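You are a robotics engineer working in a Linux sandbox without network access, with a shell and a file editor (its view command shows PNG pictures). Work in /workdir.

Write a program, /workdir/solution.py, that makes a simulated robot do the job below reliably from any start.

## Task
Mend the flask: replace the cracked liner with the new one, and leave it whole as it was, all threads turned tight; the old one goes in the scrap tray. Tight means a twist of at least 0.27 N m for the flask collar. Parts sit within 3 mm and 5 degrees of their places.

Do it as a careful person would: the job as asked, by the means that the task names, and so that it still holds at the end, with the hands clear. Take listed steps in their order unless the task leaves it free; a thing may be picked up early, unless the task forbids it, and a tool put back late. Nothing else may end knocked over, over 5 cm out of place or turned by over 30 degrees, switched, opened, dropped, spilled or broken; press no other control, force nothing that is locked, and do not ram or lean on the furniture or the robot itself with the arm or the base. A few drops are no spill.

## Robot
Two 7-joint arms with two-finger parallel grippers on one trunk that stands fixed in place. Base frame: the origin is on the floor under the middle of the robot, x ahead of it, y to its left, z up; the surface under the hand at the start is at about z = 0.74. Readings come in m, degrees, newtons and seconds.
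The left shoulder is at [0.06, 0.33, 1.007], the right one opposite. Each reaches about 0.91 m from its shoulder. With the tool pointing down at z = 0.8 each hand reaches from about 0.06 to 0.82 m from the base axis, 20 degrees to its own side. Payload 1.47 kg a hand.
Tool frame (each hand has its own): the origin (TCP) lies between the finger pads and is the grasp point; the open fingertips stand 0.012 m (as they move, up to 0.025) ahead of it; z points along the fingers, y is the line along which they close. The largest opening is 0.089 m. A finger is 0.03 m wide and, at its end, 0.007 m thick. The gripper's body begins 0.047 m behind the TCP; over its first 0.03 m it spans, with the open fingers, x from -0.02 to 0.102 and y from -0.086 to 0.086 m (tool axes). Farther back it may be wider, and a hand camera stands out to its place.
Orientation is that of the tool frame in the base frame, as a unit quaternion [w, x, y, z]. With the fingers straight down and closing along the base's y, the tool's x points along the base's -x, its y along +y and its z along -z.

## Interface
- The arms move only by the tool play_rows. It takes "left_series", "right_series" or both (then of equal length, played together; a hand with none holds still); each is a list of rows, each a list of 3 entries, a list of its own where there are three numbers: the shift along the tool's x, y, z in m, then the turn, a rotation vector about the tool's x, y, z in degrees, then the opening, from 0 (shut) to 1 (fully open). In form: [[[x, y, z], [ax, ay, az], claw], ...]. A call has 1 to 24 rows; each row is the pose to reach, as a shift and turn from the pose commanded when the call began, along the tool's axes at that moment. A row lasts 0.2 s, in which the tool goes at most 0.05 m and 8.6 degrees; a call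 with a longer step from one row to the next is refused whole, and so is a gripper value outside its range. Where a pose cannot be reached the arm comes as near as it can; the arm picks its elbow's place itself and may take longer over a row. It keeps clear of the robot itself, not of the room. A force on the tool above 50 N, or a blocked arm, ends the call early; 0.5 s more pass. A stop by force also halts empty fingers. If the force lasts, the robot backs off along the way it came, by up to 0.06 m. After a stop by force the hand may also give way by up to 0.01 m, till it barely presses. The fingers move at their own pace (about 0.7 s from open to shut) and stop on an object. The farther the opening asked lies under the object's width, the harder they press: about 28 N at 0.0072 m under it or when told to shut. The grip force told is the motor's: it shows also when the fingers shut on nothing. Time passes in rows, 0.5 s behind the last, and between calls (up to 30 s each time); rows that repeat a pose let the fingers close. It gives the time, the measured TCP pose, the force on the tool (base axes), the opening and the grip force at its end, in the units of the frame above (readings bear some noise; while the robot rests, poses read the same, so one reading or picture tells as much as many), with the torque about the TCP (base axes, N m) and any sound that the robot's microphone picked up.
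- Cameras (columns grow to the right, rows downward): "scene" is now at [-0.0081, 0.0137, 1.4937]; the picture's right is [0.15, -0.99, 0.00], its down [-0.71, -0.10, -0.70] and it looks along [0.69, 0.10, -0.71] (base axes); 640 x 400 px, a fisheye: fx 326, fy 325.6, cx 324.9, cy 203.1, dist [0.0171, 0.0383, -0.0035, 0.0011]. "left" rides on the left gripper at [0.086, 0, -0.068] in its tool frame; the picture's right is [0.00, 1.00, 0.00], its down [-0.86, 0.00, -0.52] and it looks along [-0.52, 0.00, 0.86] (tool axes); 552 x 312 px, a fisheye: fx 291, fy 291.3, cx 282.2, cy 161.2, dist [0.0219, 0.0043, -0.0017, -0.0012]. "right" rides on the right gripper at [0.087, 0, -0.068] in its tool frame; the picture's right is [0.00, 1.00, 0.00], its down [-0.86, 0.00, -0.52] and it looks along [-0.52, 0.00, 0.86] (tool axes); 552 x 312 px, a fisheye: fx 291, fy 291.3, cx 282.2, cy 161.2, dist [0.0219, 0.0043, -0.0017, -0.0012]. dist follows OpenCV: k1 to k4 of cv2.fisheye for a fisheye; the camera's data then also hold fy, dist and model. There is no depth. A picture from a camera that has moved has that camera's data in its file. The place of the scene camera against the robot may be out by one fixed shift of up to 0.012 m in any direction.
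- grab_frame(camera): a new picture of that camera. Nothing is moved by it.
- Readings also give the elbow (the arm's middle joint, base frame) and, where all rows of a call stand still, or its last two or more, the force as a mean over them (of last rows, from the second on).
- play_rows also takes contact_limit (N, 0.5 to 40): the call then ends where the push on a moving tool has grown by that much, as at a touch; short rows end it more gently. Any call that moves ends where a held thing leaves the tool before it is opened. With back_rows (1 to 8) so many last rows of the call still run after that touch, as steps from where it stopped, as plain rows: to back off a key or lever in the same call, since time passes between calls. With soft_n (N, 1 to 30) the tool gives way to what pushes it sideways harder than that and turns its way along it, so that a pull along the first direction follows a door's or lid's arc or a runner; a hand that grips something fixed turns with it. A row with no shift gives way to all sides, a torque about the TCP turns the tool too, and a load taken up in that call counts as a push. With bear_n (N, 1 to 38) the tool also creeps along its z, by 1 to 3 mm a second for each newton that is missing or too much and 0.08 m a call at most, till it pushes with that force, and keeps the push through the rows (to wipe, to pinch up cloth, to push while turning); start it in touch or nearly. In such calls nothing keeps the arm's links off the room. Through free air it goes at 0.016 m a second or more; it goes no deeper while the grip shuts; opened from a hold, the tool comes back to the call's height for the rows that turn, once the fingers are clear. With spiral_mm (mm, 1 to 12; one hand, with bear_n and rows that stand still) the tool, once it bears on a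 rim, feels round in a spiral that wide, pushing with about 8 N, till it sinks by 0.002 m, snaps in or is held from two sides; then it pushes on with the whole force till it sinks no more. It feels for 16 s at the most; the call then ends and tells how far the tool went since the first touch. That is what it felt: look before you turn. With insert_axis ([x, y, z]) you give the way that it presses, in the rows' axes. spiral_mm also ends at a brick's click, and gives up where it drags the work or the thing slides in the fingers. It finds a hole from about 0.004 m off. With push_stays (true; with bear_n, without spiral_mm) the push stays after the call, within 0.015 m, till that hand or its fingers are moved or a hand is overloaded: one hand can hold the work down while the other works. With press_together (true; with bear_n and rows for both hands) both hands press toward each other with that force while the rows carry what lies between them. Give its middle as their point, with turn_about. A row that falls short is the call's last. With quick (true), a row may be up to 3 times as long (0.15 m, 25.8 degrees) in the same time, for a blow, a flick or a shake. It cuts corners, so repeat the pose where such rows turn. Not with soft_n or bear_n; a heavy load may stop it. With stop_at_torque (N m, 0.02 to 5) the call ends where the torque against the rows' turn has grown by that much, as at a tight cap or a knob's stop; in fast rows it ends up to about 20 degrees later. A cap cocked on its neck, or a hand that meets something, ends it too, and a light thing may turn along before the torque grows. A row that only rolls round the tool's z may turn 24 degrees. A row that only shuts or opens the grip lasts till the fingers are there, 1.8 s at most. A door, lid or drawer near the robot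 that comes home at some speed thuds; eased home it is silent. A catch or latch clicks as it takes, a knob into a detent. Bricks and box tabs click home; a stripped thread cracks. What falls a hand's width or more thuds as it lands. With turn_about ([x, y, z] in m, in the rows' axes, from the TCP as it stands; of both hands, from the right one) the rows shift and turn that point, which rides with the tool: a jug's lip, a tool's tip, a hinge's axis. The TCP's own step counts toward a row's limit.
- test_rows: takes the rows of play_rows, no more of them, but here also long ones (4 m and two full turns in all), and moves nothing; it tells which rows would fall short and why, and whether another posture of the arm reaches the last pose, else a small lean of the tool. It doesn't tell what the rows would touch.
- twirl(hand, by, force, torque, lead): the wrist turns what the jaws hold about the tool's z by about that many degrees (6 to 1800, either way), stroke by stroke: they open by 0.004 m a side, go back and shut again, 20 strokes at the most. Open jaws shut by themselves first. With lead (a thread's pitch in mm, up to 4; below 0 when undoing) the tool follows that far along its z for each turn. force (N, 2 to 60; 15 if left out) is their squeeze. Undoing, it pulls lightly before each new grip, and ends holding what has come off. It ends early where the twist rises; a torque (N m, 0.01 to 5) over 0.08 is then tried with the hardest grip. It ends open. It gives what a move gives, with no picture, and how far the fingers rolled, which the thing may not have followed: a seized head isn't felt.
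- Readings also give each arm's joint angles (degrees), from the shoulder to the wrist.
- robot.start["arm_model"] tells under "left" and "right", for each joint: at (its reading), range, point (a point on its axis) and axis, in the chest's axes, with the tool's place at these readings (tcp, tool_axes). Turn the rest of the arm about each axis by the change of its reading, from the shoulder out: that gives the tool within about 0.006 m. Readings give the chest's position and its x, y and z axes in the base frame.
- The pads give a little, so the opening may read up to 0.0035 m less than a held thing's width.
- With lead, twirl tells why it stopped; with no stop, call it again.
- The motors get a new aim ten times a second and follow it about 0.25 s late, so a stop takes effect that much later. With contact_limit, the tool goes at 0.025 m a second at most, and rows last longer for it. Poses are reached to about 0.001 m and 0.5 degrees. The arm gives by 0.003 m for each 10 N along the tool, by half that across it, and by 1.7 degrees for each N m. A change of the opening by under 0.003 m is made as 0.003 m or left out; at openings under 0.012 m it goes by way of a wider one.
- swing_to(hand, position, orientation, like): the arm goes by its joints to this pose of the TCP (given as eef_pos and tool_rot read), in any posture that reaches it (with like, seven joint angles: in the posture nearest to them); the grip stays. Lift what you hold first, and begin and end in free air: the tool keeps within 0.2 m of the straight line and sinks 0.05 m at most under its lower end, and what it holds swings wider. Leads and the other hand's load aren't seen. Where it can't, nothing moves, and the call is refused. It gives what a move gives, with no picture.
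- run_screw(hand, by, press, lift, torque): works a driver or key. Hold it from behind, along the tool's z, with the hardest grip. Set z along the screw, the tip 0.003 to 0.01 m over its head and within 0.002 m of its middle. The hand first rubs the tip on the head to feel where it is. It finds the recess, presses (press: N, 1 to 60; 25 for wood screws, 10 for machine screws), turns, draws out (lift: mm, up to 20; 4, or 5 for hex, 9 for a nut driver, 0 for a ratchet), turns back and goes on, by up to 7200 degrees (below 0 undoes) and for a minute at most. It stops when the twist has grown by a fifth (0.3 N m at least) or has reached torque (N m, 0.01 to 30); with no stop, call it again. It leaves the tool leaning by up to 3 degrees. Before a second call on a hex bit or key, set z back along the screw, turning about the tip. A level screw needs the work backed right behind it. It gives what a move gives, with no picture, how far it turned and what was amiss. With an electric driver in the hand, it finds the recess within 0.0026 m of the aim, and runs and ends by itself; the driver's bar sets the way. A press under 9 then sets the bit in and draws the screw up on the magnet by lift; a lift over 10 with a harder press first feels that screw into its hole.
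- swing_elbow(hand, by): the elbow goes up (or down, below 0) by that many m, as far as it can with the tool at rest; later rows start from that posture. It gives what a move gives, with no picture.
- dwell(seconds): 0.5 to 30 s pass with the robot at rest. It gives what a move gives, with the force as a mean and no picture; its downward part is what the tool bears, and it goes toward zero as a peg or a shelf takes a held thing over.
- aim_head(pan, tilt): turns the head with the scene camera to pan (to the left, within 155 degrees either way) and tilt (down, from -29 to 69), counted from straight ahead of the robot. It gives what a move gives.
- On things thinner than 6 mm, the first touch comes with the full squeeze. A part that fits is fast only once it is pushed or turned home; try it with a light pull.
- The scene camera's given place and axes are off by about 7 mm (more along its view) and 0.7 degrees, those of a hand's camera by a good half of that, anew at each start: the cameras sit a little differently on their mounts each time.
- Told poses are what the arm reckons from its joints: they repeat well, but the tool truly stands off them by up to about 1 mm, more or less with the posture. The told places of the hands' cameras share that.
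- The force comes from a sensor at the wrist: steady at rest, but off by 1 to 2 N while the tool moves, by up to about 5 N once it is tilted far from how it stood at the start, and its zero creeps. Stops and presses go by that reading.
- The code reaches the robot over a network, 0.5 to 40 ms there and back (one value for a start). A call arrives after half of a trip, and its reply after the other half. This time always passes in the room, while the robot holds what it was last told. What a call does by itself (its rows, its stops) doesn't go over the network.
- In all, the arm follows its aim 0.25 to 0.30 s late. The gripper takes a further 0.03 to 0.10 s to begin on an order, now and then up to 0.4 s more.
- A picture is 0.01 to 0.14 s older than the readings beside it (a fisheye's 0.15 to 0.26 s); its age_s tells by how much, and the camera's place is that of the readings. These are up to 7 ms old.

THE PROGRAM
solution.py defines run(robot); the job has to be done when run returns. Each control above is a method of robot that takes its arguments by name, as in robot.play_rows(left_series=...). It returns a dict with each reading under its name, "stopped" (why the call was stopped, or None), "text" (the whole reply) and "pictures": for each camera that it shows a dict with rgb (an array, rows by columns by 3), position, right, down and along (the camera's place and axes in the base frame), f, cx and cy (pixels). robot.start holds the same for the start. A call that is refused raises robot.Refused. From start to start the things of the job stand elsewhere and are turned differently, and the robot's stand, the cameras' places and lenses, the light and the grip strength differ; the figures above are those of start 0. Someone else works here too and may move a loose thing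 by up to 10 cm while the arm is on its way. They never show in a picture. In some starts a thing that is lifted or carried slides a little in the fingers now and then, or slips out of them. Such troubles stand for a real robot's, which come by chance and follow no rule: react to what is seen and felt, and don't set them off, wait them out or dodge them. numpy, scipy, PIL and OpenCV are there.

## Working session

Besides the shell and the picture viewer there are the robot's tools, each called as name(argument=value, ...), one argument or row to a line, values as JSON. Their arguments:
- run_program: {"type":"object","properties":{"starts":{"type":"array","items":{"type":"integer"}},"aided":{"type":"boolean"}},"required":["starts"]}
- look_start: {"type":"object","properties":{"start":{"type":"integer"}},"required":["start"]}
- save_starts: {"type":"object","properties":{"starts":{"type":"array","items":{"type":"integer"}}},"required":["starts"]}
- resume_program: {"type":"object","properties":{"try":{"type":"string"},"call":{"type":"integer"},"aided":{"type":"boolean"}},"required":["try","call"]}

Start 0 reads:
t: 0.0
left_eef_pos: [0.3677, 0.1339, 1.1478]
left_tool_rot: [0.0, 0.0, 1.0, 0.0]
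left_force: [-0.1, 0.1, 0.2]
left_wrist_torque: [-0.01, -0.02, 0.0]
left_gripper_width: 0.0889
left_gripper_force: 0.0
left_joint angles: [62.1, -21.8, -22.3, 106.7, -8.1, 93.5, -139.2]
left_elbow: [0.048, 0.3951, 1.297]
right_eef_pos: [0.3784, -0.1001, 1.1393]
right_tool_rot: [0.002, -0.002, 1.0, -0.002]
right_force: [-0.2, -0.1, 0.0]
right_wrist_torque: [0.01, -0.03, 0.0]
right_gripper_width: 0.0889
right_gripper_force: 0.0
right_joint angles: [50.1, -15.3, -11.6, 104.1, -3.4, 90.9, -141.4]
right_elbow: [0.0501, -0.3582, 1.303]
chest position: [-0.0, -0.0002, 1.0071]
chest axes: [[1.0, 0.0004, 0.0], [-0.0004, 1.0, 0.0], [0.0, 0.0, 1.0]]
head pan, tilt: [8.3, 45.6]
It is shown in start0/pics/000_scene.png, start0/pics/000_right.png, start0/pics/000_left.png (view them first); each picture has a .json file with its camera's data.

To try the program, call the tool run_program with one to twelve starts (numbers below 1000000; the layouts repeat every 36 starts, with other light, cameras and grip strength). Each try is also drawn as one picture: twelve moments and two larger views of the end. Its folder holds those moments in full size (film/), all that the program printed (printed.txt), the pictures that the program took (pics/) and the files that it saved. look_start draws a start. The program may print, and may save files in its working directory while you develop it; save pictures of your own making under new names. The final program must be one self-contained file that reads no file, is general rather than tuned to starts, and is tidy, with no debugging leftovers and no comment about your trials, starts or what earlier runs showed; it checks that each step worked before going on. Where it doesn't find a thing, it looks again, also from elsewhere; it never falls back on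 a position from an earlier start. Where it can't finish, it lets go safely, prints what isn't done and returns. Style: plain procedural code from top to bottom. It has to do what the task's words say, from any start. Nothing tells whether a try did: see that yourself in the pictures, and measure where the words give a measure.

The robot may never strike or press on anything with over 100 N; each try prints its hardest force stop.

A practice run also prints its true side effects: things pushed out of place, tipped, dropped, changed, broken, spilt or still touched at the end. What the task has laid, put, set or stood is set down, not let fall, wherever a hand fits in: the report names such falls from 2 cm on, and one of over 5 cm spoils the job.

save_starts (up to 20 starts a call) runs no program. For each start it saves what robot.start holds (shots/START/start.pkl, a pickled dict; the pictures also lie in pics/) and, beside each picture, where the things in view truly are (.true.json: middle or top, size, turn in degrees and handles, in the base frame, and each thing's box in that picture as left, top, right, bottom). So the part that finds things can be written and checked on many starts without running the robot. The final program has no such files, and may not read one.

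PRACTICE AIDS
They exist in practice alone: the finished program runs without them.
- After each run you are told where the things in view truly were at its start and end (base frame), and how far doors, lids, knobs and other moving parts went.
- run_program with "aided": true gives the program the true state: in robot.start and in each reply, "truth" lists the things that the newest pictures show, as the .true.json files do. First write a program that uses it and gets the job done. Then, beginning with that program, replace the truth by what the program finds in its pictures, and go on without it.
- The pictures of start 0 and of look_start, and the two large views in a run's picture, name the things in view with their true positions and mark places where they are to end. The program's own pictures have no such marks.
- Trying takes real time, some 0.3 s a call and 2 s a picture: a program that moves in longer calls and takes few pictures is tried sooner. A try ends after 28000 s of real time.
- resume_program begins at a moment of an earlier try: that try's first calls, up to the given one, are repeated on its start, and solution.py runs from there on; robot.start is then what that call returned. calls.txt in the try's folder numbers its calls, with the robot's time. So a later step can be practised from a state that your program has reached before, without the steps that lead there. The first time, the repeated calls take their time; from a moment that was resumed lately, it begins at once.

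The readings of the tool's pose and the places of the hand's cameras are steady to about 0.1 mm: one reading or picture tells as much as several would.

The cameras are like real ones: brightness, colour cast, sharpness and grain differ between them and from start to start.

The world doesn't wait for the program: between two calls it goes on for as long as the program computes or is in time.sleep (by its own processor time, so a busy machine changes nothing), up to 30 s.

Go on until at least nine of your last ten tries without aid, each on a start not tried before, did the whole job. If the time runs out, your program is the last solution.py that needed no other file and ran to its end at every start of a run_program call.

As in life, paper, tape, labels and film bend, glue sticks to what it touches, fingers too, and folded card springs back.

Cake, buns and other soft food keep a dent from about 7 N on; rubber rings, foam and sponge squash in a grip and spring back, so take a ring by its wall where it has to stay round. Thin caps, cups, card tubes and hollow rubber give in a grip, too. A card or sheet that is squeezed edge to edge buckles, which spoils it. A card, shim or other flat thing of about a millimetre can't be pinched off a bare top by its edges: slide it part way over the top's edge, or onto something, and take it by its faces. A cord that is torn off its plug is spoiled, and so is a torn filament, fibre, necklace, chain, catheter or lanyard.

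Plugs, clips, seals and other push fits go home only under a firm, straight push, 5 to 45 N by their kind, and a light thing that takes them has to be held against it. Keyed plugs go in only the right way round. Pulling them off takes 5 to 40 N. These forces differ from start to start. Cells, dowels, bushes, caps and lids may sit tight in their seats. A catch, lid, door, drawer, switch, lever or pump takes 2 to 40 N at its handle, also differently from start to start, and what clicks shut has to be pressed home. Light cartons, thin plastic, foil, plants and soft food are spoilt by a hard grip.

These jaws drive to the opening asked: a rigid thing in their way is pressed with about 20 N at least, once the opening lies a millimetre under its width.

```bash
cd /workdir; ls -laR . | head -50; cat start0/pics/*.json; nproc; free -g; python3 -c "import cv2, scipy, numpy; print(cv2.__version__, scipy.__version__, numpy.__version__)"; pip list 2>/dev/null
```

```text
.:
total 16
drwxr-xr-x  4 agent agent 4096 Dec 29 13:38 .
drwxr-xr-x 22 root  root  4096 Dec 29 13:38 ..
drwxr-xr-x  2 agent agent 4096 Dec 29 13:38 pics
drwxr-xr-x  3 agent agent 4096 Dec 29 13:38 start0

./pics:
total 8
drwxr-xr-x 2 agent agent 4096 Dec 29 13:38 .
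drwxr-xr-x 4 agent agent 4096 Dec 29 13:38 ..

./start0:
total 12
drwxr-xr-x 3 agent agent 4096 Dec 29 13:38 .
drwxr-xr-x 4 agent agent 4096 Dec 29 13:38 ..
drwxr-xr-x 2 agent agent 4096 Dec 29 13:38 pics

./start0/pics:
total 852
drwxr-xr-x 2 agent agent   4096 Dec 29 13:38 .
drwxr-xr-x 3 agent agent   4096 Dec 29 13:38 ..
-rw-r--r-- 1 agent agent    269 Jan  1  1970 000_left.json
-rw-r--r-- 1 agent agent 223208 Jan  1  1970 000_left.png
-rw-r--r-- 1 agent agent    268 Jan  1  1970 000_right.json
-rw-r--r-- 1 agent agent 276682 Jan  1  1970 000_right.png
-rw-r--r-- 1 agent agent    274 Jan  1  1970 000_scene.json
-rw-r--r-- 1 agent agent 344992 Jan  1  1970 000_scene.png
{"position": [0.2809, 0.1331, 1.2165], "right": [-0.0001, 1.0, 0.001], "down": [0.8566, -0.0005, 0.516], "along": [0.516, 0.001, -0.8566], "f": 291.0, "cx": 282.2, "cy": 161.2, "fy": 291.3, "dist": [0.0219, 0.0043, -0.0017, -0.0012], "model": "fisheye", "age_s": 0.171}{"position": [0.2915, -0.1008, 1.2068], "right": [-0.0064, 1.0, -0.003], "down": [0.8541, 0.007, 0.52], "along": [0.52, 0.0007, -0.8541], "f": 291.0, "cx": 282.2, "cy": 161.2, "fy": 291.3, "dist": [0.0219, 0.0043, -0.0017, -0.0012], "model": "fisheye", "age_s": 0.215}{"position": [-0.0081, 0.0137, 1.4937], "right": [0.1451, -0.9894, 0.0], "down": [-0.7075, -0.1037, -0.6991], "along": [0.6917, 0.1014, -0.715], "f": 326.0, "cx": 324.9, "cy": 203.1, "fy": 325.6, "dist": [0.0171, 0.0383, -0.0035, 0.0011], "model": "fisheye", "age_s": 0.249}2
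               total        used        free      shared  buff/cache   available
Mem:               3           0           3           0           0           3
Swap:              0           0           0
4.12.0 1.16.1 2.3.5
```

View /workdir/start0/pics/000_scene.png

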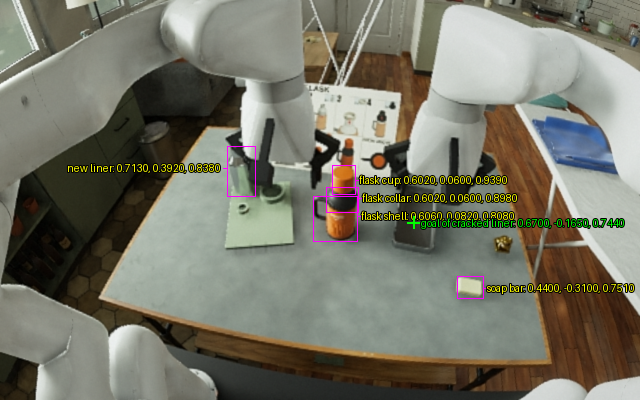

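View /workdir/start0/pics/000_right.png

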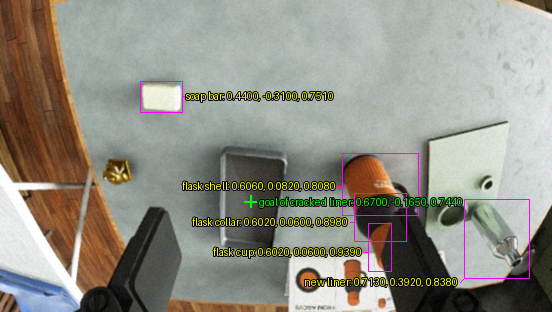

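View /workdir/start0/pics/000_left.png

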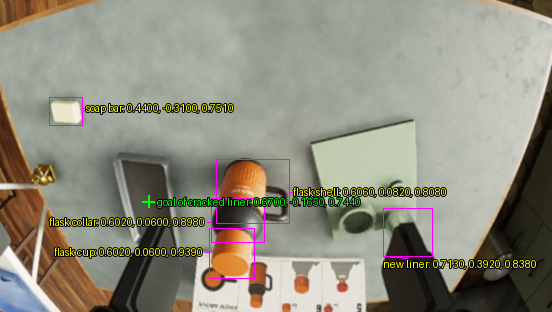

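save_starts(
  starts=[0,1,2,3,4,5,6,7,8,9,10,11],
)

```text
shots/0: start.pkl, pics/000_scene.true.json, pics/000_right.true.json, pics/000_left.true.json
shots/1: start.pkl, pics/000_scene.true.json, pics/000_right.true.json, pics/000_left.true.json
shots/2: start.pkl, pics/000_scene.true.json, pics/000_right.true.json, pics/000_left.true.json
shots/3: start.pkl, pics/000_scene.true.json, pics/000_right.true.json, pics/000_left.true.json
shots/4: start.pkl, pics/000_scene.true.json, pics/000_right.true.json, pics/000_left.true.json
shots/5: start.pkl, pics/000_scene.true.json, pics/000_right.true.json, pics/000_left.true.json
shots/6: start.pkl, pics/000_scene.true.json, pics/000_right.true.json, pics/000_left.true.json
shots/7: start.pkl, pics/000_scene.true.json, pics/000_right.true.json, pics/000_left.true.json
shots/8: start.pkl, pics/000_scene.true.json, pics/000_right.true.json, pics/000_left.true.json
shots/9: start.pkl, pics/000_scene.true.json, pics/000_right.true.json, pics/000_left.true.json
shots/10: start.pkl, pics/000_scene.true.json, pics/000_right.true.json, pics/000_left.true.json
shots/11: start.pkl, pics/000_scene.true.json, pics/000_right.true.json, pics/000_left.true.json
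```

look_start(
  start=1,
)

```text
t: 0.0
left_eef_pos: [0.358, 0.1599, 1.1568]
left_tool_rot: [-0.001, -0.001, 1.0, 0.0]
left_force: [0.0, 0.0, 0.0]
left_wrist_torque: [0.01, 0.0, 0.0]
left_gripper_width: 0.0889
left_gripper_force: 0.0
left_joint angles: [62.3, -25.9, -22.9, 108.0, -9.8, 96.1, -139.5]
left_elbow: [0.039, 0.4139, 1.292]
right_eef_pos: [0.3566, -0.1627, 1.1112]
right_tool_rot: [0.0, -0.001, 1.0, 0.0]
right_force: [0.0, 0.2, -0.1]
right_wrist_torque: [-0.02, -0.01, -0.01]
right_gripper_width: 0.0889
right_gripper_force: 0.0
right_joint angles: [56.6, -28.1, -19.8, 117.9, -9.2, 88.8, -140.9]
right_elbow: [0.0232, -0.418, 1.2889]
chest position: [0.0001, 0.0, 1.0069]
chest axes: [[1.0, 0.0004, 0.0], [-0.0004, 1.0, 0.0], [0.0, 0.0, 1.0]]
head pan, tilt: [7.0, 45.5]
pictures: runs/002_start1/pics/000_scene.png, runs/002_start1/pics/000_right.png, runs/002_start1/pics/000_left.png
```

```bash
cd /workdir; ls shots/0 shots/0/pics; cat shots/0/pics/*.true.json; python3 -c "
import pickle
d=pickle.load(open('shots/0/start.pkl','rb'))
for k,v in d.items():
    if k=='pictures':
        for c,p in v.items(): print(c,{kk:(vv if kk!='rgb' else vv.shape) for kk,vv in p.items()})
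    else: print(k,repr(v))
"
```

```text
shots/0:
pics
start.pkl

shots/0/pics:
000_left.json
000_left.png
000_left.true.json
000_right.json
000_right.png
000_right.true.json
000_scene.json
000_scene.png
000_scene.true.json
{"time_s": 0.0, "things": [{"name": "flask shell", "centre": [0.606, 0.082, 0.808], "size": [0.13, 0.086, 0.136], "yaw": -101.0, "tilt": 0, "foot_top_z": [0.74, 0.876], "box": [216, 159, 289, 223]}, {"name": "new liner", "centre": [0.713, 0.392, 0.838], "size": [0.066, 0.066, 0.178], "yaw": 49.0, "tilt": 0, "foot_top_z": [0.749, 0.927], "box": [383, 208, 432, 256]}, {"name": "flask cup", "centre": [0.602, 0.06, 0.939], "size": [0.057, 0.056, 0.046], "yaw": -101.0, "tilt": 0, "foot_top_z": [0.916, 0.962], "box": [209, 228, 254, 278]}, {"name": "flask collar", "centre": [0.602, 0.06, 0.898], "size": [0.083, 0.082, 0.072], "yaw": -101.0, "tilt": 0, "foot_top_z": [0.862, 0.934], "box": [211, 198, 264, 242]}, {"name": "scrap tray", "top": [0.67, -0.165, 0.744], "size": [0.112, 0.242], "yaw": -97.0}, {"name": "soap bar", "centre": [0.44, -0.31, 0.751], "size": [0.07, 0.044, 0.022], "yaw": -97.0, "tilt": 0, "foot_top_z": [0.74, 0.762], "box": [49, 97, 82, 125]}]}{"time_s": 0.0, "things": [{"name": "flask shell", "centre": [0.606, 0.082, 0.808], "size": [0.13, 0.086, 0.136], "yaw": -101.0, "tilt": 0, "foot_top_z": [0.74, 0.876], "box": [342, 153, 418, 215]}, {"name": "new liner", "centre": [0.713, 0.392, 0.838], "size": [0.066, 0.066, 0.178], "yaw": 49.0, "tilt": 0, "foot_top_z": [0.749, 0.927], "box": [464, 199, 529, 278]}, {"name": "flask cup", "centre": [0.602, 0.06, 0.939], "size": [0.057, 0.056, 0.046], "yaw": -101.0, "tilt": 0, "foot_top_z": [0.916, 0.962], "box": [368, 223, 391, 271]}, {"name": "flask collar", "centre": [0.602, 0.06, 0.898], "size": [0.083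, 0.082, 0.072], "yaw": -101.0, "tilt": 0, "foot_top_z": [0.862, 0.934], "box": [354, 193, 406, 241]}, {"name": "scrap tray", "top": [0.67, -0.165, 0.744], "size": [0.112, 0.242], "yaw": -97.0}, {"name": "soap bar", "centre": [0.44, -0.31, 0.751], "size": [0.07, 0.044, 0.022], "yaw": -97.0, "tilt": 0, "foot_top_z": [0.74, 0.762], "box": [140, 81, 182, 112]}]}{"time_s": 0.0, "things": [{"name": "flask shell", "centre": [0.606, 0.082, 0.808], "size": [0.13, 0.086, 0.136], "yaw": -101.0, "tilt": 0, "foot_top_z": [0.74, 0.876], "box": [313, 196, 357, 241]}, {"name": "new liner", "centre": [0.713, 0.392, 0.838], "size": [0.066, 0.066, 0.178], "yaw": 49.0, "tilt": 0, "foot_top_z": [0.749, 0.927], "box": [227, 146, 255, 196]}, {"name": "flask cup", "centre": [0.602, 0.06, 0.939], "size": [0.057, 0.056, 0.046], "yaw": -101.0, "tilt": 0, "foot_top_z": [0.916, 0.962], "box": [332, 165, 355, 194]}, {"name": "flask collar", "centre": [0.602, 0.06, 0.898], "size": [0.083, 0.082, 0.072], "yaw": -101.0, "tilt": 0, "foot_top_z": [0.862, 0.934], "box": [326, 187, 358, 212]}, {"name": "scrap tray", "top": [0.67, -0.165, 0.744], "size": [0.112, 0.242], "yaw": -97.0}, {"name": "soap bar", "centre": [0.44, -0.31, 0.751], "size": [0.07, 0.044, 0.022], "yaw": -97.0, "tilt": 0, "foot_top_z": [0.74, 0.762], "box": [457, 276, 483, 298]}]}stopped None
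text 't: 0.0\nleft_eef_pos: [0.3677, 0.1339, 1.1478]\nleft_tool_rot: [0.0, 0.0, 1.0, 0.0]\nleft_force: [-0.1, 0.1, 0.2]\nleft_wrist_torque: [-0.01, -0.02, 0.0]\nleft_gripper_width: 0.0889\nleft_gripper_force: 0.0\nleft_joint angles: [62.1, -21.8, -22.3, 106.7, -8.1, 93.5, -139.2]\nleft_elbow: [0.048, 0.3951, 1.297]\nright_eef_pos: [0.3784, -0.1001, 1.1393]\nright_tool_rot: [0.002, -0.002, 1.0, -0.002]\nright_force: [-0.2, -0.1, 0.0]\nright_wrist_torque: [0.01, -0.03, 0.0]\nright_gripper_width: 0.0889\nright_gripper_force: 0.0\nright_joint angles: [50.1, -15.3, -11.6, 104.1, -3.4, 90.9, -141.4]\nright_elbow: [0.0501, -0.3582, 1.303]\nchest position: [-0.0, -0.0002, 1.0071]\nchest axes: [[1.0, 0.0004, 0.0], [-0.0004, 1.0, 0.0], [0.0, 0.0, 1.0]]\nhead pan, tilt: [8.3, 45.6]'
t 0.0
left_eef_pos [0.3677, 0.1339, 1.1478]
left_tool_rot [0.0, 0.0, 1.0, 0.0]
left_force [-0.1, 0.1, 0.2]
left_wrist_torque [-0.01, -0.02, 0.0]
left_gripper_width 0.0889
left_gripper_force 0.0
left_joint angles [62.1, -21.8, -22.3, 106.7, -8.1, 93.5, -139.2]
left_elbow [0.048, 0.3951, 1.297]
right_eef_pos [0.3784, -0.1001, 1.1393]
right_tool_rot [0.002, -0.002, 1.0, -0.002]
right_force [-0.2, -0.1, 0.0]
right_wrist_torque [0.01, -0.03, 0.0]
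right_gripper_width 0.0889
right_gripper_force 0.0
right_joint angles [50.1, -15.3, -11.6, 104.1, -3.4, 90.9, -141.4]
right_elbow [0.0501, -0.3582, 1.303]
chest position [-0.0, -0.0002, 1.0071]
chest axes [[1.0, 0.0004, 0.0], [-0.0004, 1.0, 0.0], [0.0, 0.0, 1.0]]
head pan, tilt [8.3, 45.6]
scene {'position': array([-0.0081,  0.0137,  1.4937]), 'right': array([ 0.1451, -0.9894,  0.    ]), 'down': array([-0.7075, -0.1037, -0.6991]), 'along': array([ 0.6917,  0.1014, -0.715 ]), 'f': 326.0, 'cx': 324.9, 'cy': 203.1, 'fy': 325.6, 'dist': array([ 0.0171,  0.0383, -0.0035,  0.0011]), 'model': 'fisheye', 'age_s': 0.249, 'rgb': (400, 640, 3)}
right {'position': array([ 0.2915, -0.1008,  1.2068]), 'right': array([-0.0064,  1.    , -0.003 ]), 'down': array([0.8541, 0.007 , 0.52  ]), 'along': array([ 5.200e-01,  7.000e-04, -8.541e-01]), 'f': 291.0, 'cx': 282.2, 'cy': 161.2, 'fy': 291.3, 'dist': array([ 0.0219,  0.0043, -0.0017, -0.0012]), 'model': 'fisheye', 'age_s': 0.215, 'rgb': (312, 552, 3)}
left {'position': array([0.2809, 0.1331, 1.2165]), 'right': array([-1.e-04,  1.e+00,  1.e-03]), 'down': array([ 8.566e-01, -5.000e-04,  5.160e-01]), 'along': array([ 0.516 ,  0.001 , -0.8566]), 'f': 291.0, 'cx': 282.2, 'cy': 161.2, 'fy': 291.3, 'dist': array([ 0.0219,  0.0043, -0.0017, -0.0012]), 'model': 'fisheye', 'age_s': 0.171, 'rgb': (312, 552, 3)}
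arm_model {'left': {'at': [62.14, -21.75, -22.3, 106.74, -8.08, 93.52, -139.23], 'range': [[-175.0, 175.0], [-116.0, 118.0], [-175.0, 175.0], [-3.0, 181.0], [-175.0, 175.0], [-95.0, 178.0], [-175.0, 175.0]], 'point': [[0.06, 0.33, 0.0], [0.06, 0.33, 0.0], [0.0093, 0.426, 0.2721], [0.048, 0.3954, 0.2901], [0.3104, 0.1834, 0.3876], [0.3104, 0.1834, 0.3876], [0.3678, 0.1337, 0.2905]], 'axis': [[0.0, 0.0, -1.0], [0.8841, 0.4673, 0.0], [0.1732, -0.3276, -0.9288], [0.6533, 0.7439, -0.1406], [-0.7557, 0.6521, -0.0608], [0.6534, 0.7571, -0.0004], [0.0007, -0.0001, 1.0]], 'slides': [False, False, False, False, False, False, False], 'tcp': [0.3677, 0.1338, 0.1407], 'tool_axes': [[-1.0, 0.0004, 0.0007], [0.0004, 1.0, 0.0001], [-0.0007, 0.0001, -1.0]]}, 'right': {'at': [50.13, -15.31, -11.58, 104.09, -3.36, 90.9, -141.43], 'range': [[-175.0, 175.0], [-116.0, 118.0], [-175.0, 175.0], [-3.0, 181.0], [-175.0, 175.0], [-95.0, 178.0], [-175.0, 175.0]], 'point': [[0.06, -0.33, 0.0], [0.06, -0.33, 0.0], [0.0104, -0.3894, 0.2826], [0.0503, -0.358, 0.2962], [0.3184, -0.147, 0.379], [0.3184, -0.147, 0.379], [0.3779, -0.0996, 0.2821]], 'axis': [[0.0, 0.0, 1.0], [-0.7675, 0.641, 0.0], [-0.1692, -0.2026, 0.9645], [-0.6278, 0.7766, 0.053], [0.7781, 0.6279, 0.016], [-0.6279, 0.7783, -0.0056], [0.0037, -0.0042, -1.0]], 'slides': [False, False, False, False, False, False, False], 'tcp': [0.3785, -0.1003, 0.1323], 'tool_axes': [[-1.0, -0.0056, -0.0036], [-0.0056, 1.0, -0.0042], [0.0037, -0.0042, -1.0]]}}
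```

```bash
cd /workdir; mkdir -p tmp; python3 -c "
from PIL import Image
W=Image.new('RGB',(640*3,400*4))
for i in range(12):
    W.paste(Image.open(f'shots/{i}/pics/000_scene.png'),((i%3)*640,(i//3)*400))
W.save('tmp/m.png')
"
```

```text
(no output)
```

View /workdir/tmp/m.png

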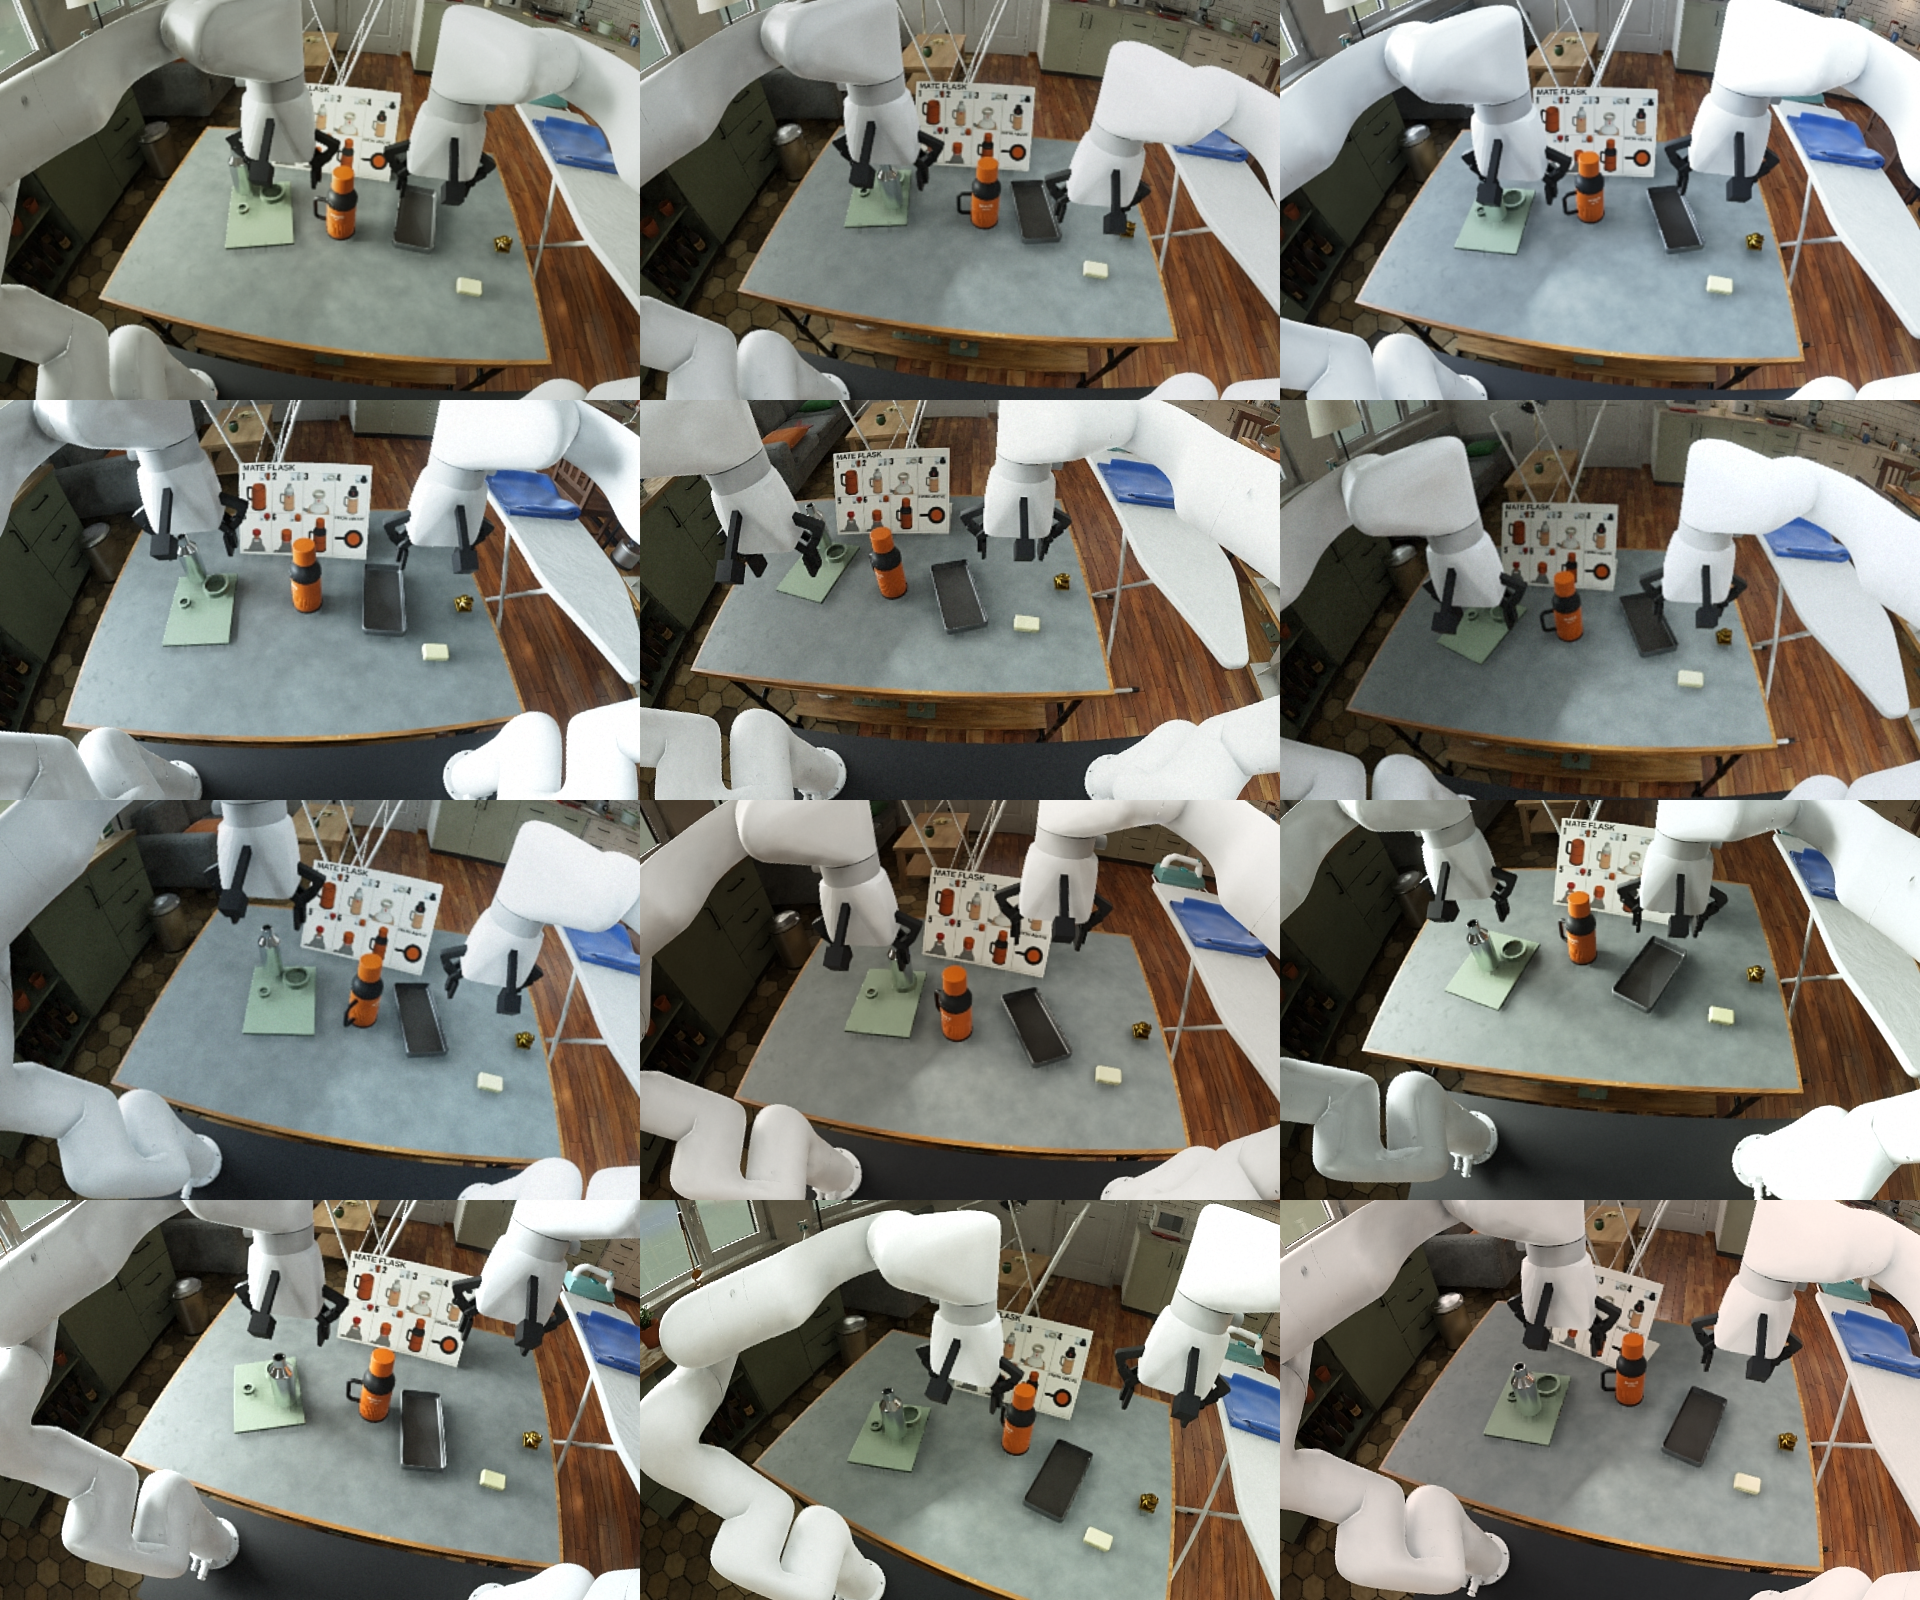

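save_starts(
  starts=[12,13,14,15,16,17,18,19,20,21,22,23,24,25,26,27,28,29,30,31],
)

```text
shots/12: start.pkl, pics/000_scene.true.json, pics/000_right.true.json, pics/000_left.true.json
shots/13: start.pkl, pics/000_scene.true.json, pics/000_right.true.json, pics/000_left.true.json
shots/14: start.pkl, pics/000_scene.true.json, pics/000_right.true.json, pics/000_left.true.json
shots/15: start.pkl, pics/000_scene.true.json, pics/000_right.true.json, pics/000_left.true.json
shots/16: start.pkl, pics/000_scene.true.json, pics/000_right.true.json, pics/000_left.true.json
shots/17: start.pkl, pics/000_scene.true.json, pics/000_right.true.json, pics/000_left.true.json
shots/18: start.pkl, pics/000_scene.true.json, pics/000_right.true.json, pics/000_left.true.json
shots/19: start.pkl, pics/000_scene.true.json, pics/000_right.true.json, pics/000_left.true.json
shots/20: start.pkl, pics/000_scene.true.json, pics/000_right.true.json, pics/000_left.true.json
shots/21: start.pkl, pics/000_scene.true.json, pics/000_right.true.json, pics/000_left.true.json
shots/22: start.pkl, pics/000_scene.true.json, pics/000_right.true.json, pics/000_left.true.json
shots/23: start.pkl, pics/000_scene.true.json, pics/000_right.true.json, pics/000_left.true.json
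shots/24: start.pkl, pics/000_scene.true.json, pics/000_right.true.json, pics/000_left.true.json
shots/25: start.pkl, pics/000_scene.true.json, pics/000_right.true.json, pics/000_left.true.json
shots/26: start.pkl, pics/000_scene.true.json, pics/000_right.true.json, pics/000_left.true.json
shots/27: start.pkl, pics/000_scene.true.json, pics/000_right.true.json, pics/000_left.true.json
shots/28: start.pkl, pics/000_scene.true.json, pics/000_right.true.json, pics/000_left.true.json
shots/29: start.pkl, pics/000_scene.true.json, pics/000_right.true.json, pics/000_left.true.json
shots/30: start.pkl, pics/000_scene.true.json, pics/000_right.true.json, pics/000_left.true.json
shots/31: start.pkl, pics/000_scene.true.json, pics/000_right.true.json, pics/000_left.true.json
```

save_starts(
  starts=[32,33,34,35,36,37,38,39],
)

```text
shots/32: start.pkl, pics/000_scene.true.json, pics/000_right.true.json, pics/000_left.true.json
shots/33: start.pkl, pics/000_scene.true.json, pics/000_right.true.json, pics/000_left.true.json
shots/34: start.pkl, pics/000_scene.true.json, pics/000_right.true.json, pics/000_left.true.json
shots/35: start.pkl, pics/000_scene.true.json, pics/000_right.true.json, pics/000_left.true.json
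shots/36: start.pkl, pics/000_scene.true.json, pics/000_right.true.json, pics/000_left.true.json
shots/37: start.pkl, pics/000_scene.true.json, pics/000_right.true.json, pics/000_left.true.json
shots/38: start.pkl, pics/000_scene.true.json, pics/000_right.true.json, pics/000_left.true.json
shots/39: start.pkl, pics/000_scene.true.json, pics/000_right.true.json, pics/000_left.true.json
```

```bash
cd /workdir; cat > tmp/tab.py <<'E'
import json,pickle
for i in range(40):
    T={}
    for c in ['scene','left','right']:
        for t in json.load(open(f'shots/{i}/pics/000_{c}.true.json'))['things']:
            T[t['name']]=t
    s=f'{i:2d} '
    for n in ['flask collar','flask cup','flask shell','new liner','scrap tray']:
        t=T.get(n)
        if t is None: s+=f'| {n} none '; continue
        p=t.get('centre',t.get('top'))
        s+=f"| {n.split()[-1]} {p[0]:.3f} {p[1]:.3f} {p[2]:.3f} y{t['yaw']:.0f} "
        if n=='flask shell': s+=str(t['size'])
    print(s, set(T)-{'flask collar','flask cup','flask shell','new liner','scrap tray','soap bar'})
E
python3 tmp/tab.py
```

```text
 0 | collar 0.602 0.060 0.898 y-101 | cup 0.602 0.060 0.939 y-101 | shell 0.606 0.082 0.808 y-101 [0.13, 0.086, 0.136]| liner 0.713 0.392 0.838 y49 | tray 0.670 -0.165 0.744 y-97  set()
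 1 | collar 0.655 0.017 0.898 y-85 | cup 0.655 0.017 0.939 y-85 | shell 0.653 0.039 0.808 y-85 [0.13, 0.086, 0.136]| liner 0.677 0.310 0.838 y166 | tray 0.698 -0.137 0.744 y-80  set()
 2 | collar 0.664 0.118 0.898 y-61 | cup 0.664 0.118 0.939 y-61 | shell 0.654 0.138 0.808 y-61 [0.13, 0.086, 0.136]| liner 0.608 0.406 0.838 y52 | tray 0.667 -0.138 0.744 y-75  set()
 3 | collar 0.581 0.026 0.898 y-151 | cup 0.581 0.026 0.939 y-151 | shell 0.600 0.036 0.808 y-151 [0.13, 0.086, 0.136]| liner 0.687 0.377 0.838 y-154 | tray 0.577 -0.194 0.744 y-97  set()
 4 | collar 0.616 0.232 0.898 y-126 | cup 0.616 0.232 0.939 y-126 | shell 0.629 0.249 0.808 y-126 [0.13, 0.086, 0.136]| liner 0.816 0.528 0.838 y-114 | tray 0.587 0.036 0.755 y-75  set()
 5 | collar 0.656 0.149 0.898 y-70 | cup 0.656 0.149 0.939 y-70 | shell 0.649 0.169 0.808 y-70 [0.13, 0.086, 0.136]| liner 0.757 0.448 0.838 y-160 | tray 0.698 -0.091 0.744 y-73  set()
 6 | collar 0.553 0.011 0.898 y-32 | cup 0.553 0.011 0.939 y-32 | shell 0.534 0.023 0.808 y-32 [0.13, 0.086, 0.136]| liner 0.669 0.311 0.838 y-155 | tray 0.568 -0.153 0.755 y-77  set()
 7 | collar 0.506 0.108 0.898 y-128 | cup 0.506 0.108 0.939 y-128 | shell 0.519 0.125 0.808 y-128 [0.13, 0.086, 0.136]| liner 0.658 0.298 0.838 y-89 | tray 0.534 -0.109 0.744 y-66  set()
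 8 | collar 0.627 0.140 0.898 y-120 | cup 0.627 0.140 0.939 y-120 | shell 0.638 0.159 0.808 y-120 [0.13, 0.086, 0.136]| liner 0.558 0.418 0.838 y-58 | tray 0.568 -0.064 0.755 y-117  set()
 9 | collar 0.538 0.047 0.898 y-93 | cup 0.538 0.047 0.939 y-93 | shell 0.539 0.068 0.808 y-93 [0.13, 0.086, 0.136]| liner 0.500 0.297 0.838 y6 | tray 0.501 -0.096 0.744 y-82  set()
10 | collar 0.614 0.137 0.898 y-126 | cup 0.614 0.137 0.939 y-126 | shell 0.627 0.155 0.808 y-126 [0.13, 0.086, 0.136]| liner 0.499 0.483 0.838 y28 | tray 0.535 -0.019 0.744 y-99  set()
11 | collar 0.622 0.099 0.898 y-77 | cup 0.622 0.099 0.939 y-77 | shell 0.617 0.120 0.808 y-77 [0.13, 0.086, 0.136]| liner 0.497 0.366 0.838 y-13 | tray 0.550 -0.109 0.755 y-106  set()
12 | collar 0.691 0.163 0.898 y-94 | cup 0.691 0.163 0.939 y-94 | shell 0.692 0.185 0.808 y-94 [0.13, 0.086, 0.136]| liner 0.597 0.414 0.838 y-137 | tray 0.656 -0.063 0.744 y-117  set()
13 | collar 0.727 0.222 0.898 y-93 | cup 0.727 0.222 0.939 y-93 | shell 0.728 0.244 0.808 y-93 [0.13, 0.086, 0.136]| liner 0.650 0.457 0.838 y-121 | tray 0.572 -0.009 0.755 y-58  set()
14 | collar 0.615 0.001 0.898 y-130 | cup 0.615 0.001 0.939 y-130 | shell 0.630 0.018 0.808 y-130 [0.13, 0.086, 0.136]| liner 0.518 0.328 0.838 y-19 | tray 0.588 -0.165 0.744 y-97  set()
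15 | collar 0.488 0.032 0.898 y-123 | cup 0.488 0.032 0.939 y-123 | shell 0.500 0.050 0.808 y-123 [0.13, 0.086, 0.136]| liner 0.887 0.343 0.772 y97 | tray 0.573 -0.223 0.755 y-64  set()
16 | collar 0.580 0.200 0.898 y-46 | cup 0.580 0.200 0.939 y-46 | shell 0.565 0.216 0.808 y-46 [0.13, 0.086, 0.136]| liner 0.558 0.390 0.838 y-137 | tray 0.561 -0.020 0.755 y-98  {'brass frog'}
17 | collar 0.647 0.201 0.898 y-53 | cup 0.647 0.201 0.939 y-53 | shell 0.634 0.219 0.808 y-53 [0.13, 0.086, 0.136]| liner 0.626 0.429 0.838 y179 | tray 0.626 -0.016 0.755 y-63  set()
18 | collar 0.661 0.043 0.898 y-108 | cup 0.661 0.043 0.939 y-108 | shell 0.668 0.063 0.808 y-108 [0.13, 0.086, 0.136]| liner 0.558 0.306 0.838 y-120 | tray 0.551 -0.131 0.755 y-83  set()
19 | collar 0.553 0.098 0.898 y-96 | cup 0.553 0.098 0.939 y-96 | shell 0.556 0.120 0.808 y-96 [0.13, 0.086, 0.136]| liner 0.593 0.464 0.838 y142 | tray 0.577 -0.082 0.744 y-104  {'flask board'}
20 | collar 0.535 0.168 0.898 y-93 | cup 0.535 0.168 0.939 y-93 | shell 0.536 0.190 0.808 y-93 [0.13, 0.086, 0.136]| liner 0.601 0.392 0.838 y-52 | tray 0.688 -0.079 0.744 y-90  set()
21 | collar 0.632 0.189 0.898 y-54 | cup 0.632 0.189 0.939 y-54 | shell 0.619 0.207 0.808 y-54 [0.13, 0.086, 0.136]| liner 0.747 0.471 0.838 y114 | tray 0.702 0.019 0.744 y-106  set()
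22 | collar 0.683 -0.058 0.898 y-85 | cup 0.683 -0.058 0.939 y-85 | shell 0.681 -0.036 0.808 y-85 [0.13, 0.086, 0.136]| liner 0.649 0.314 0.838 y106 | tray 0.599 -0.225 0.755 y-93  set()
23 | collar 0.619 0.044 0.898 y-89 | cup 0.619 0.044 0.939 y-89 | shell 0.618 0.066 0.808 y-89 [0.13, 0.086, 0.136]| liner 0.695 0.328 0.838 y-43 | tray 0.646 -0.170 0.744 y-74  set()
24 | collar 0.669 0.109 0.898 y-79 | cup 0.669 0.109 0.939 y-79 | shell 0.664 0.131 0.808 y-79 [0.13, 0.086, 0.136]| liner 0.704 0.485 0.838 y-125 | tray 0.616 -0.064 0.744 y-95  set()
25 | collar 0.600 -0.010 0.898 y-88 | cup 0.600 -0.010 0.939 y-88 | shell 0.600 0.012 0.808 y-88 [0.13, 0.086, 0.136]| liner 0.538 0.312 0.838 y-32 | tray 0.565 -0.166 0.744 y-78  set()
26 | collar 0.534 0.145 0.898 y-66 | cup 0.534 0.145 0.939 y-66 | shell 0.525 0.165 0.808 y-66 [0.13, 0.086, 0.136]| liner 0.575 0.344 0.838 y-24 | tray 0.536 -0.060 0.755 y-112  set()
27 | collar 0.610 0.204 0.898 y-84 | cup 0.610 0.204 0.939 y-84 | shell 0.607 0.226 0.808 y-84 [0.13, 0.086, 0.136]| liner 0.659 0.442 0.838 y-72 | tray 0.610 0.026 0.755 y-75  {'brass frog', 'flask board'}
28 | collar 0.552 0.024 0.898 y-108 | cup 0.552 0.024 0.939 y-108 | shell 0.558 0.045 0.808 y-108 [0.13, 0.086, 0.136]| liner 0.668 0.340 0.838 y118 | tray 0.620 -0.146 0.744 y-72  set()
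29 | collar 0.686 0.145 0.898 y-66 | cup 0.686 0.145 0.939 y-66 | shell 0.677 0.165 0.808 y-66 [0.13, 0.086, 0.136]| liner 0.530 0.309 0.838 y16 | tray 0.628 -0.181 0.755 y-93  {'flask board'}
30 | collar 0.668 0.106 0.898 y-42 | cup 0.668 0.106 0.939 y-42 | shell 0.652 0.121 0.808 y-42 [0.13, 0.086, 0.136]| liner 0.662 0.357 0.838 y4 | tray 0.679 -0.144 0.744 y-91  set()
31 | collar 0.688 0.158 0.898 y-41 | cup 0.688 0.158 0.939 y-41 | shell 0.672 0.172 0.808 y-41 [0.13, 0.086, 0.136]| liner 0.743 0.391 0.838 y-97 | tray 0.705 -0.069 0.744 y-86  set()
32 | collar 0.637 0.156 0.898 y-118 | cup 0.637 0.156 0.939 y-118 | shell 0.647 0.175 0.808 y-118 [0.13, 0.086, 0.136]| liner 0.601 0.408 0.838 y-158 | tray 0.571 -0.102 0.744 y-96  set()
33 | collar 0.656 0.085 0.898 y-105 | cup 0.656 0.085 0.939 y-105 | shell 0.662 0.106 0.808 y-105 [0.13, 0.086, 0.136]| liner 0.562 0.372 0.838 y-172 | tray 0.607 -0.098 0.744 y-102  set()
34 | collar 0.691 0.208 0.898 y-93 | cup 0.691 0.208 0.939 y-93 | shell 0.692 0.230 0.808 y-93 [0.13, 0.086, 0.136]| liner 0.700 0.453 0.838 y-72 | tray 0.674 -0.005 0.744 y-102  set()
35 | collar 0.579 0.101 0.898 y-81 | cup 0.579 0.101 0.939 y-81 | shell 0.576 0.123 0.808 y-81 [0.13, 0.086, 0.136]| liner 0.550 0.276 0.838 y121 | tray 0.564 -0.163 0.755 y-77  set()
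36 | collar 0.602 0.060 0.898 y-101 | cup 0.602 0.060 0.939 y-101 | shell 0.606 0.082 0.808 y-101 [0.13, 0.086, 0.136]| liner 0.713 0.392 0.838 y49 | tray 0.670 -0.165 0.744 y-97  set()
37 | collar 0.655 0.017 0.898 y-85 | cup 0.655 0.017 0.939 y-85 | shell 0.653 0.039 0.808 y-85 [0.13, 0.086, 0.136]| liner 0.677 0.310 0.838 y166 | tray 0.698 -0.137 0.744 y-80  set()
38 | collar 0.664 0.118 0.898 y-61 | cup 0.664 0.118 0.939 y-61 | shell 0.654 0.138 0.808 y-61 [0.13, 0.086, 0.136]| liner 0.608 0.406 0.838 y52 | tray 0.667 -0.138 0.744 y-75  set()
39 | collar 0.581 0.026 0.898 y-151 | cup 0.581 0.026 0.939 y-151 | shell 0.600 0.036 0.808 y-151 [0.13, 0.086, 0.136]| liner 0.687 0.377 0.838 y-154 | tray 0.577 -0.194 0.755 y-97  set()
```

```bash
cd /workdir; cat shots/15/pics/000_scene.true.json; echo; grep -h -o '{"name": "flask board[^}]*}' shots/*/pics/*.true.json; grep -h -o '{"name": "brass frog[^}]*}' shots/*/pics/*.true.json;  grep -h -o '{"name": "scrap tray[^}]*}' shots/{4,6,8}/pics/*.true.json; python3 -c "
from PIL import Image
W=Image.new('RGB',(640*3,400*4))
for i in range(12):
    W.paste(Image.open(f'shots/{i+12}/pics/000_scene.png'),((i%3)*640,(i//3)*400))
W.save('tmp/m.png')
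"
```

```text
{"time_s": 0.0, "things": [{"name": "flask shell", "centre": [0.5, 0.05, 0.808], "size": [0.13, 0.086, 0.136], "yaw": -123.0, "tilt": 0, "foot_top_z": [0.74, 0.876], "box": [146, 327, 208, 377]}, {"name": "new liner", "centre": [0.887, 0.343, 0.772], "size": [0.066, 0.066, 0.178], "yaw": 97.0, "tilt": 90, "foot_top_z": [0.734, 0.811], "box": [67, 307, 85, 320]}, {"name": "flask cup", "centre": [0.488, 0.032, 0.939], "size": [0.057, 0.056, 0.046], "yaw": -123.0, "tilt": 0, "foot_top_z": [0.916, 0.962], "box": [148, 301, 181, 337]}, {"name": "flask collar", "centre": [0.488, 0.032, 0.898], "size": [0.083, 0.082, 0.072], "yaw": -123.0, "tilt": 0, "foot_top_z": [0.862, 0.934], "box": [153, 316, 194, 355]}, {"name": "scrap tray", "top": [0.573, -0.223, 0.744], "size": [0.112, 0.242], "yaw": -64.0}, {"name": "soap bar", "centre": [0.39, -0.36, 0.751], "size": [0.07, 0.044, 0.022], "yaw": -97.0, "tilt": 0, "foot_top_z": [0.74, 0.762], "box": [321, 308, 349, 331]}, {"name": "scrap tray", "centre": [0.573, -0.223, 0.755], "size": [0.12, 0.25, 0.03], "yaw": -64.0, "tilt": 0, "foot_top_z": [0.74, 0.77], "box": [215, 265, 306, 332]}]}
{"name": "flask board", "centre": [0.5, 0.43, 0.754], "size": [0.2, 0.26, 0.029], "yaw": -107.0, "tilt": 0, "foot_top_z": [0.74, 0.769], "box": [316, 20, 479, 188]}
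{"name": "flask board", "centre": [0.5, 0.43, 0.754], "size": [0.2, 0.26, 0.029], "yaw": -107.0, "tilt": 0, "foot_top_z": [0.74, 0.769], "box": [457, 49, 563, 178]}
{"name": "flask board", "centre": [0.5, 0.43, 0.754], "size": [0.2, 0.26, 0.029], "yaw": -107.0, "tilt": 0, "foot_top_z": [0.74, 0.769], "box": [164, 223, 268, 310]}
{"name": "flask board", "centre": [0.58, 0.459, 0.754], "size": [0.2, 0.26, 0.029], "yaw": -72.0, "tilt": 0, "foot_top_z": [0.74, 0.769], "box": [267, 98, 401, 242]}
{"name": "flask board", "centre": [0.58, 0.459, 0.754], "size": [0.2, 0.26, 0.029], "yaw": -72.0, "tilt": 0, "foot_top_z": [0.74, 0.769], "box": [461, 53, 555, 202]}
{"name": "flask board", "centre": [0.58, 0.459, 0.754], "size": [0.2, 0.26, 0.029], "yaw": -72.0, "tilt": 0, "foot_top_z": [0.74, 0.769], "box": [199, 102, 270, 170]}
{"name": "flask board", "centre": [0.525, 0.373, 0.754], "size": [0.2, 0.26, 0.029], "yaw": -86.0, "tilt": 0, "foot_top_z": [0.74, 0.769], "box": [307, 43, 429, 186]}
{"name": "flask board", "centre": [0.525, 0.373, 0.754], "size": [0.2, 0.26, 0.029], "yaw": -86.0, "tilt": 0, "foot_top_z": [0.74, 0.769], "box": [459, 81, 561, 205]}
{"name": "flask board", "centre": [0.525, 0.373, 0.754], "size": [0.2, 0.26, 0.029], "yaw": -86.0, "tilt": 0, "foot_top_z": [0.74, 0.769], "box": [252, 253, 348, 337]}
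{"name": "brass frog", "centre": [0.53, -0.33, 0.776], "size": [0.046, 0.056, 0.072], "yaw": -93.0, "tilt": 0, "foot_top_z": [0.74, 0.812], "box": [38, 158, 64, 179]}
{"name": "brass frog", "centre": [0.53, -0.33, 0.776], "size": [0.046, 0.056, 0.072], "yaw": -93.0, "tilt": 0, "foot_top_z": [0.74, 0.812], "box": [122, 137, 156, 169]}
{"name": "brass frog", "centre": [0.53, -0.33, 0.776], "size": [0.046, 0.056, 0.072], "yaw": -93.0, "tilt": 0, "foot_top_z": [0.74, 0.812], "box": [562, 245, 586, 270]}
{"name": "brass frog", "centre": [0.53, -0.28, 0.776], "size": [0.046, 0.056, 0.072], "yaw": -93.0, "tilt": 0, "foot_top_z": [0.74, 0.812], "box": [-10, 155, 19, 178]}
{"name": "brass frog", "centre": [0.53, -0.28, 0.776], "size": [0.046, 0.056, 0.072], "yaw": -93.0, "tilt": 0, "foot_top_z": [0.74, 0.812], "box": [97, 102, 136, 136]}
{"name": "brass frog", "centre": [0.53, -0.28, 0.776], "size": [0.046, 0.056, 0.072], "yaw": -93.0, "tilt": 0, "foot_top_z": [0.74, 0.812], "box": [472, 179, 491, 200]}
{"name": "scrap tray", "top": [0.587, 0.036, 0.744], "size": [0.112, 0.242], "yaw": -75.0}
{"name": "scrap tray", "centre": [0.587, 0.036, 0.755], "size": [0.12, 0.25, 0.03], "yaw": -75.0, "tilt": 0, "foot_top_z": [0.74, 0.77], "box": [129, 139, 222, 243]}
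{"name": "scrap tray", "top": [0.587, 0.036, 0.744], "size": [0.112, 0.242], "yaw": -75.0}
{"name": "scrap tray", "centre": [0.587, 0.036, 0.755], "size": [0.12, 0.25, 0.03], "yaw": -75.0, "tilt": 0, "foot_top_z": [0.74, 0.77], "box": [295, 101, 380, 233]}
{"name": "scrap tray", "top": [0.587, 0.036, 0.744], "size": [0.112, 0.242], "yaw": -75.0}
{"name": "scrap tray", "centre": [0.587, 0.036, 0.755], "size": [0.12, 0.25, 0.03], "yaw": -75.0, "tilt": 0, "foot_top_z": [0.74, 0.77], "box": [290, 160, 348, 235]}
{"name": "scrap tray", "top": [0.568, -0.153, 0.744], "size": [0.112, 0.242], "yaw": -77.0}
{"name": "scrap tray", "centre": [0.568, -0.153, 0.755], "size": [0.12, 0.25, 0.03], "yaw": -77.0, "tilt": 0, "foot_top_z": [0.74, 0.77], "box": [93, 99, 171, 208]}
{"name": "scrap tray", "top": [0.568, -0.153, 0.744], "size": [0.112, 0.242], "yaw": -77.0}
{"name": "scrap tray", "centre": [0.568, -0.153, 0.755], "size": [0.12, 0.25, 0.03], "yaw": -77.0, "tilt": 0, "foot_top_z": [0.74, 0.77], "box": [243, 107, 332, 234]}
{"name": "scrap tray", "top": [0.568, -0.153, 0.744], "size": [0.112, 0.242], "yaw": -77.0}
{"name": "scrap tray", "centre": [0.568, -0.153, 0.755], "size": [0.12, 0.25, 0.03], "yaw": -77.0, "tilt": 0, "foot_top_z": [0.74, 0.77], "box": [392, 182, 450, 259]}
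{"name": "scrap tray", "top": [0.568, -0.064, 0.744], "size": [0.112, 0.242], "yaw": -117.0}
{"name": "scrap tray", "centre": [0.568, -0.064, 0.755], "size": [0.12, 0.25, 0.03], "yaw": -117.0, "tilt": 0, "foot_top_z": [0.74, 0.77], "box": [84, 96, 155, 223]}
{"name": "scrap tray", "top": [0.568, -0.064, 0.744], "size": [0.112, 0.242], "yaw": -117.0}
{"name": "scrap tray", "centre": [0.568, -0.064, 0.755], "size": [0.12, 0.25, 0.03], "yaw": -117.0, "tilt": 0, "foot_top_z": [0.74, 0.77], "box": [218, 88, 342, 226]}
{"name": "scrap tray", "top": [0.568, -0.064, 0.744], "size": [0.112, 0.242], "yaw": -117.0}
{"name": "scrap tray", "centre": [0.568, -0.064, 0.755], "size": [0.12, 0.25, 0.03], "yaw": -117.0, "tilt": 0, "foot_top_z": [0.74, 0.77], "box": [332, 136, 408, 215]}
```

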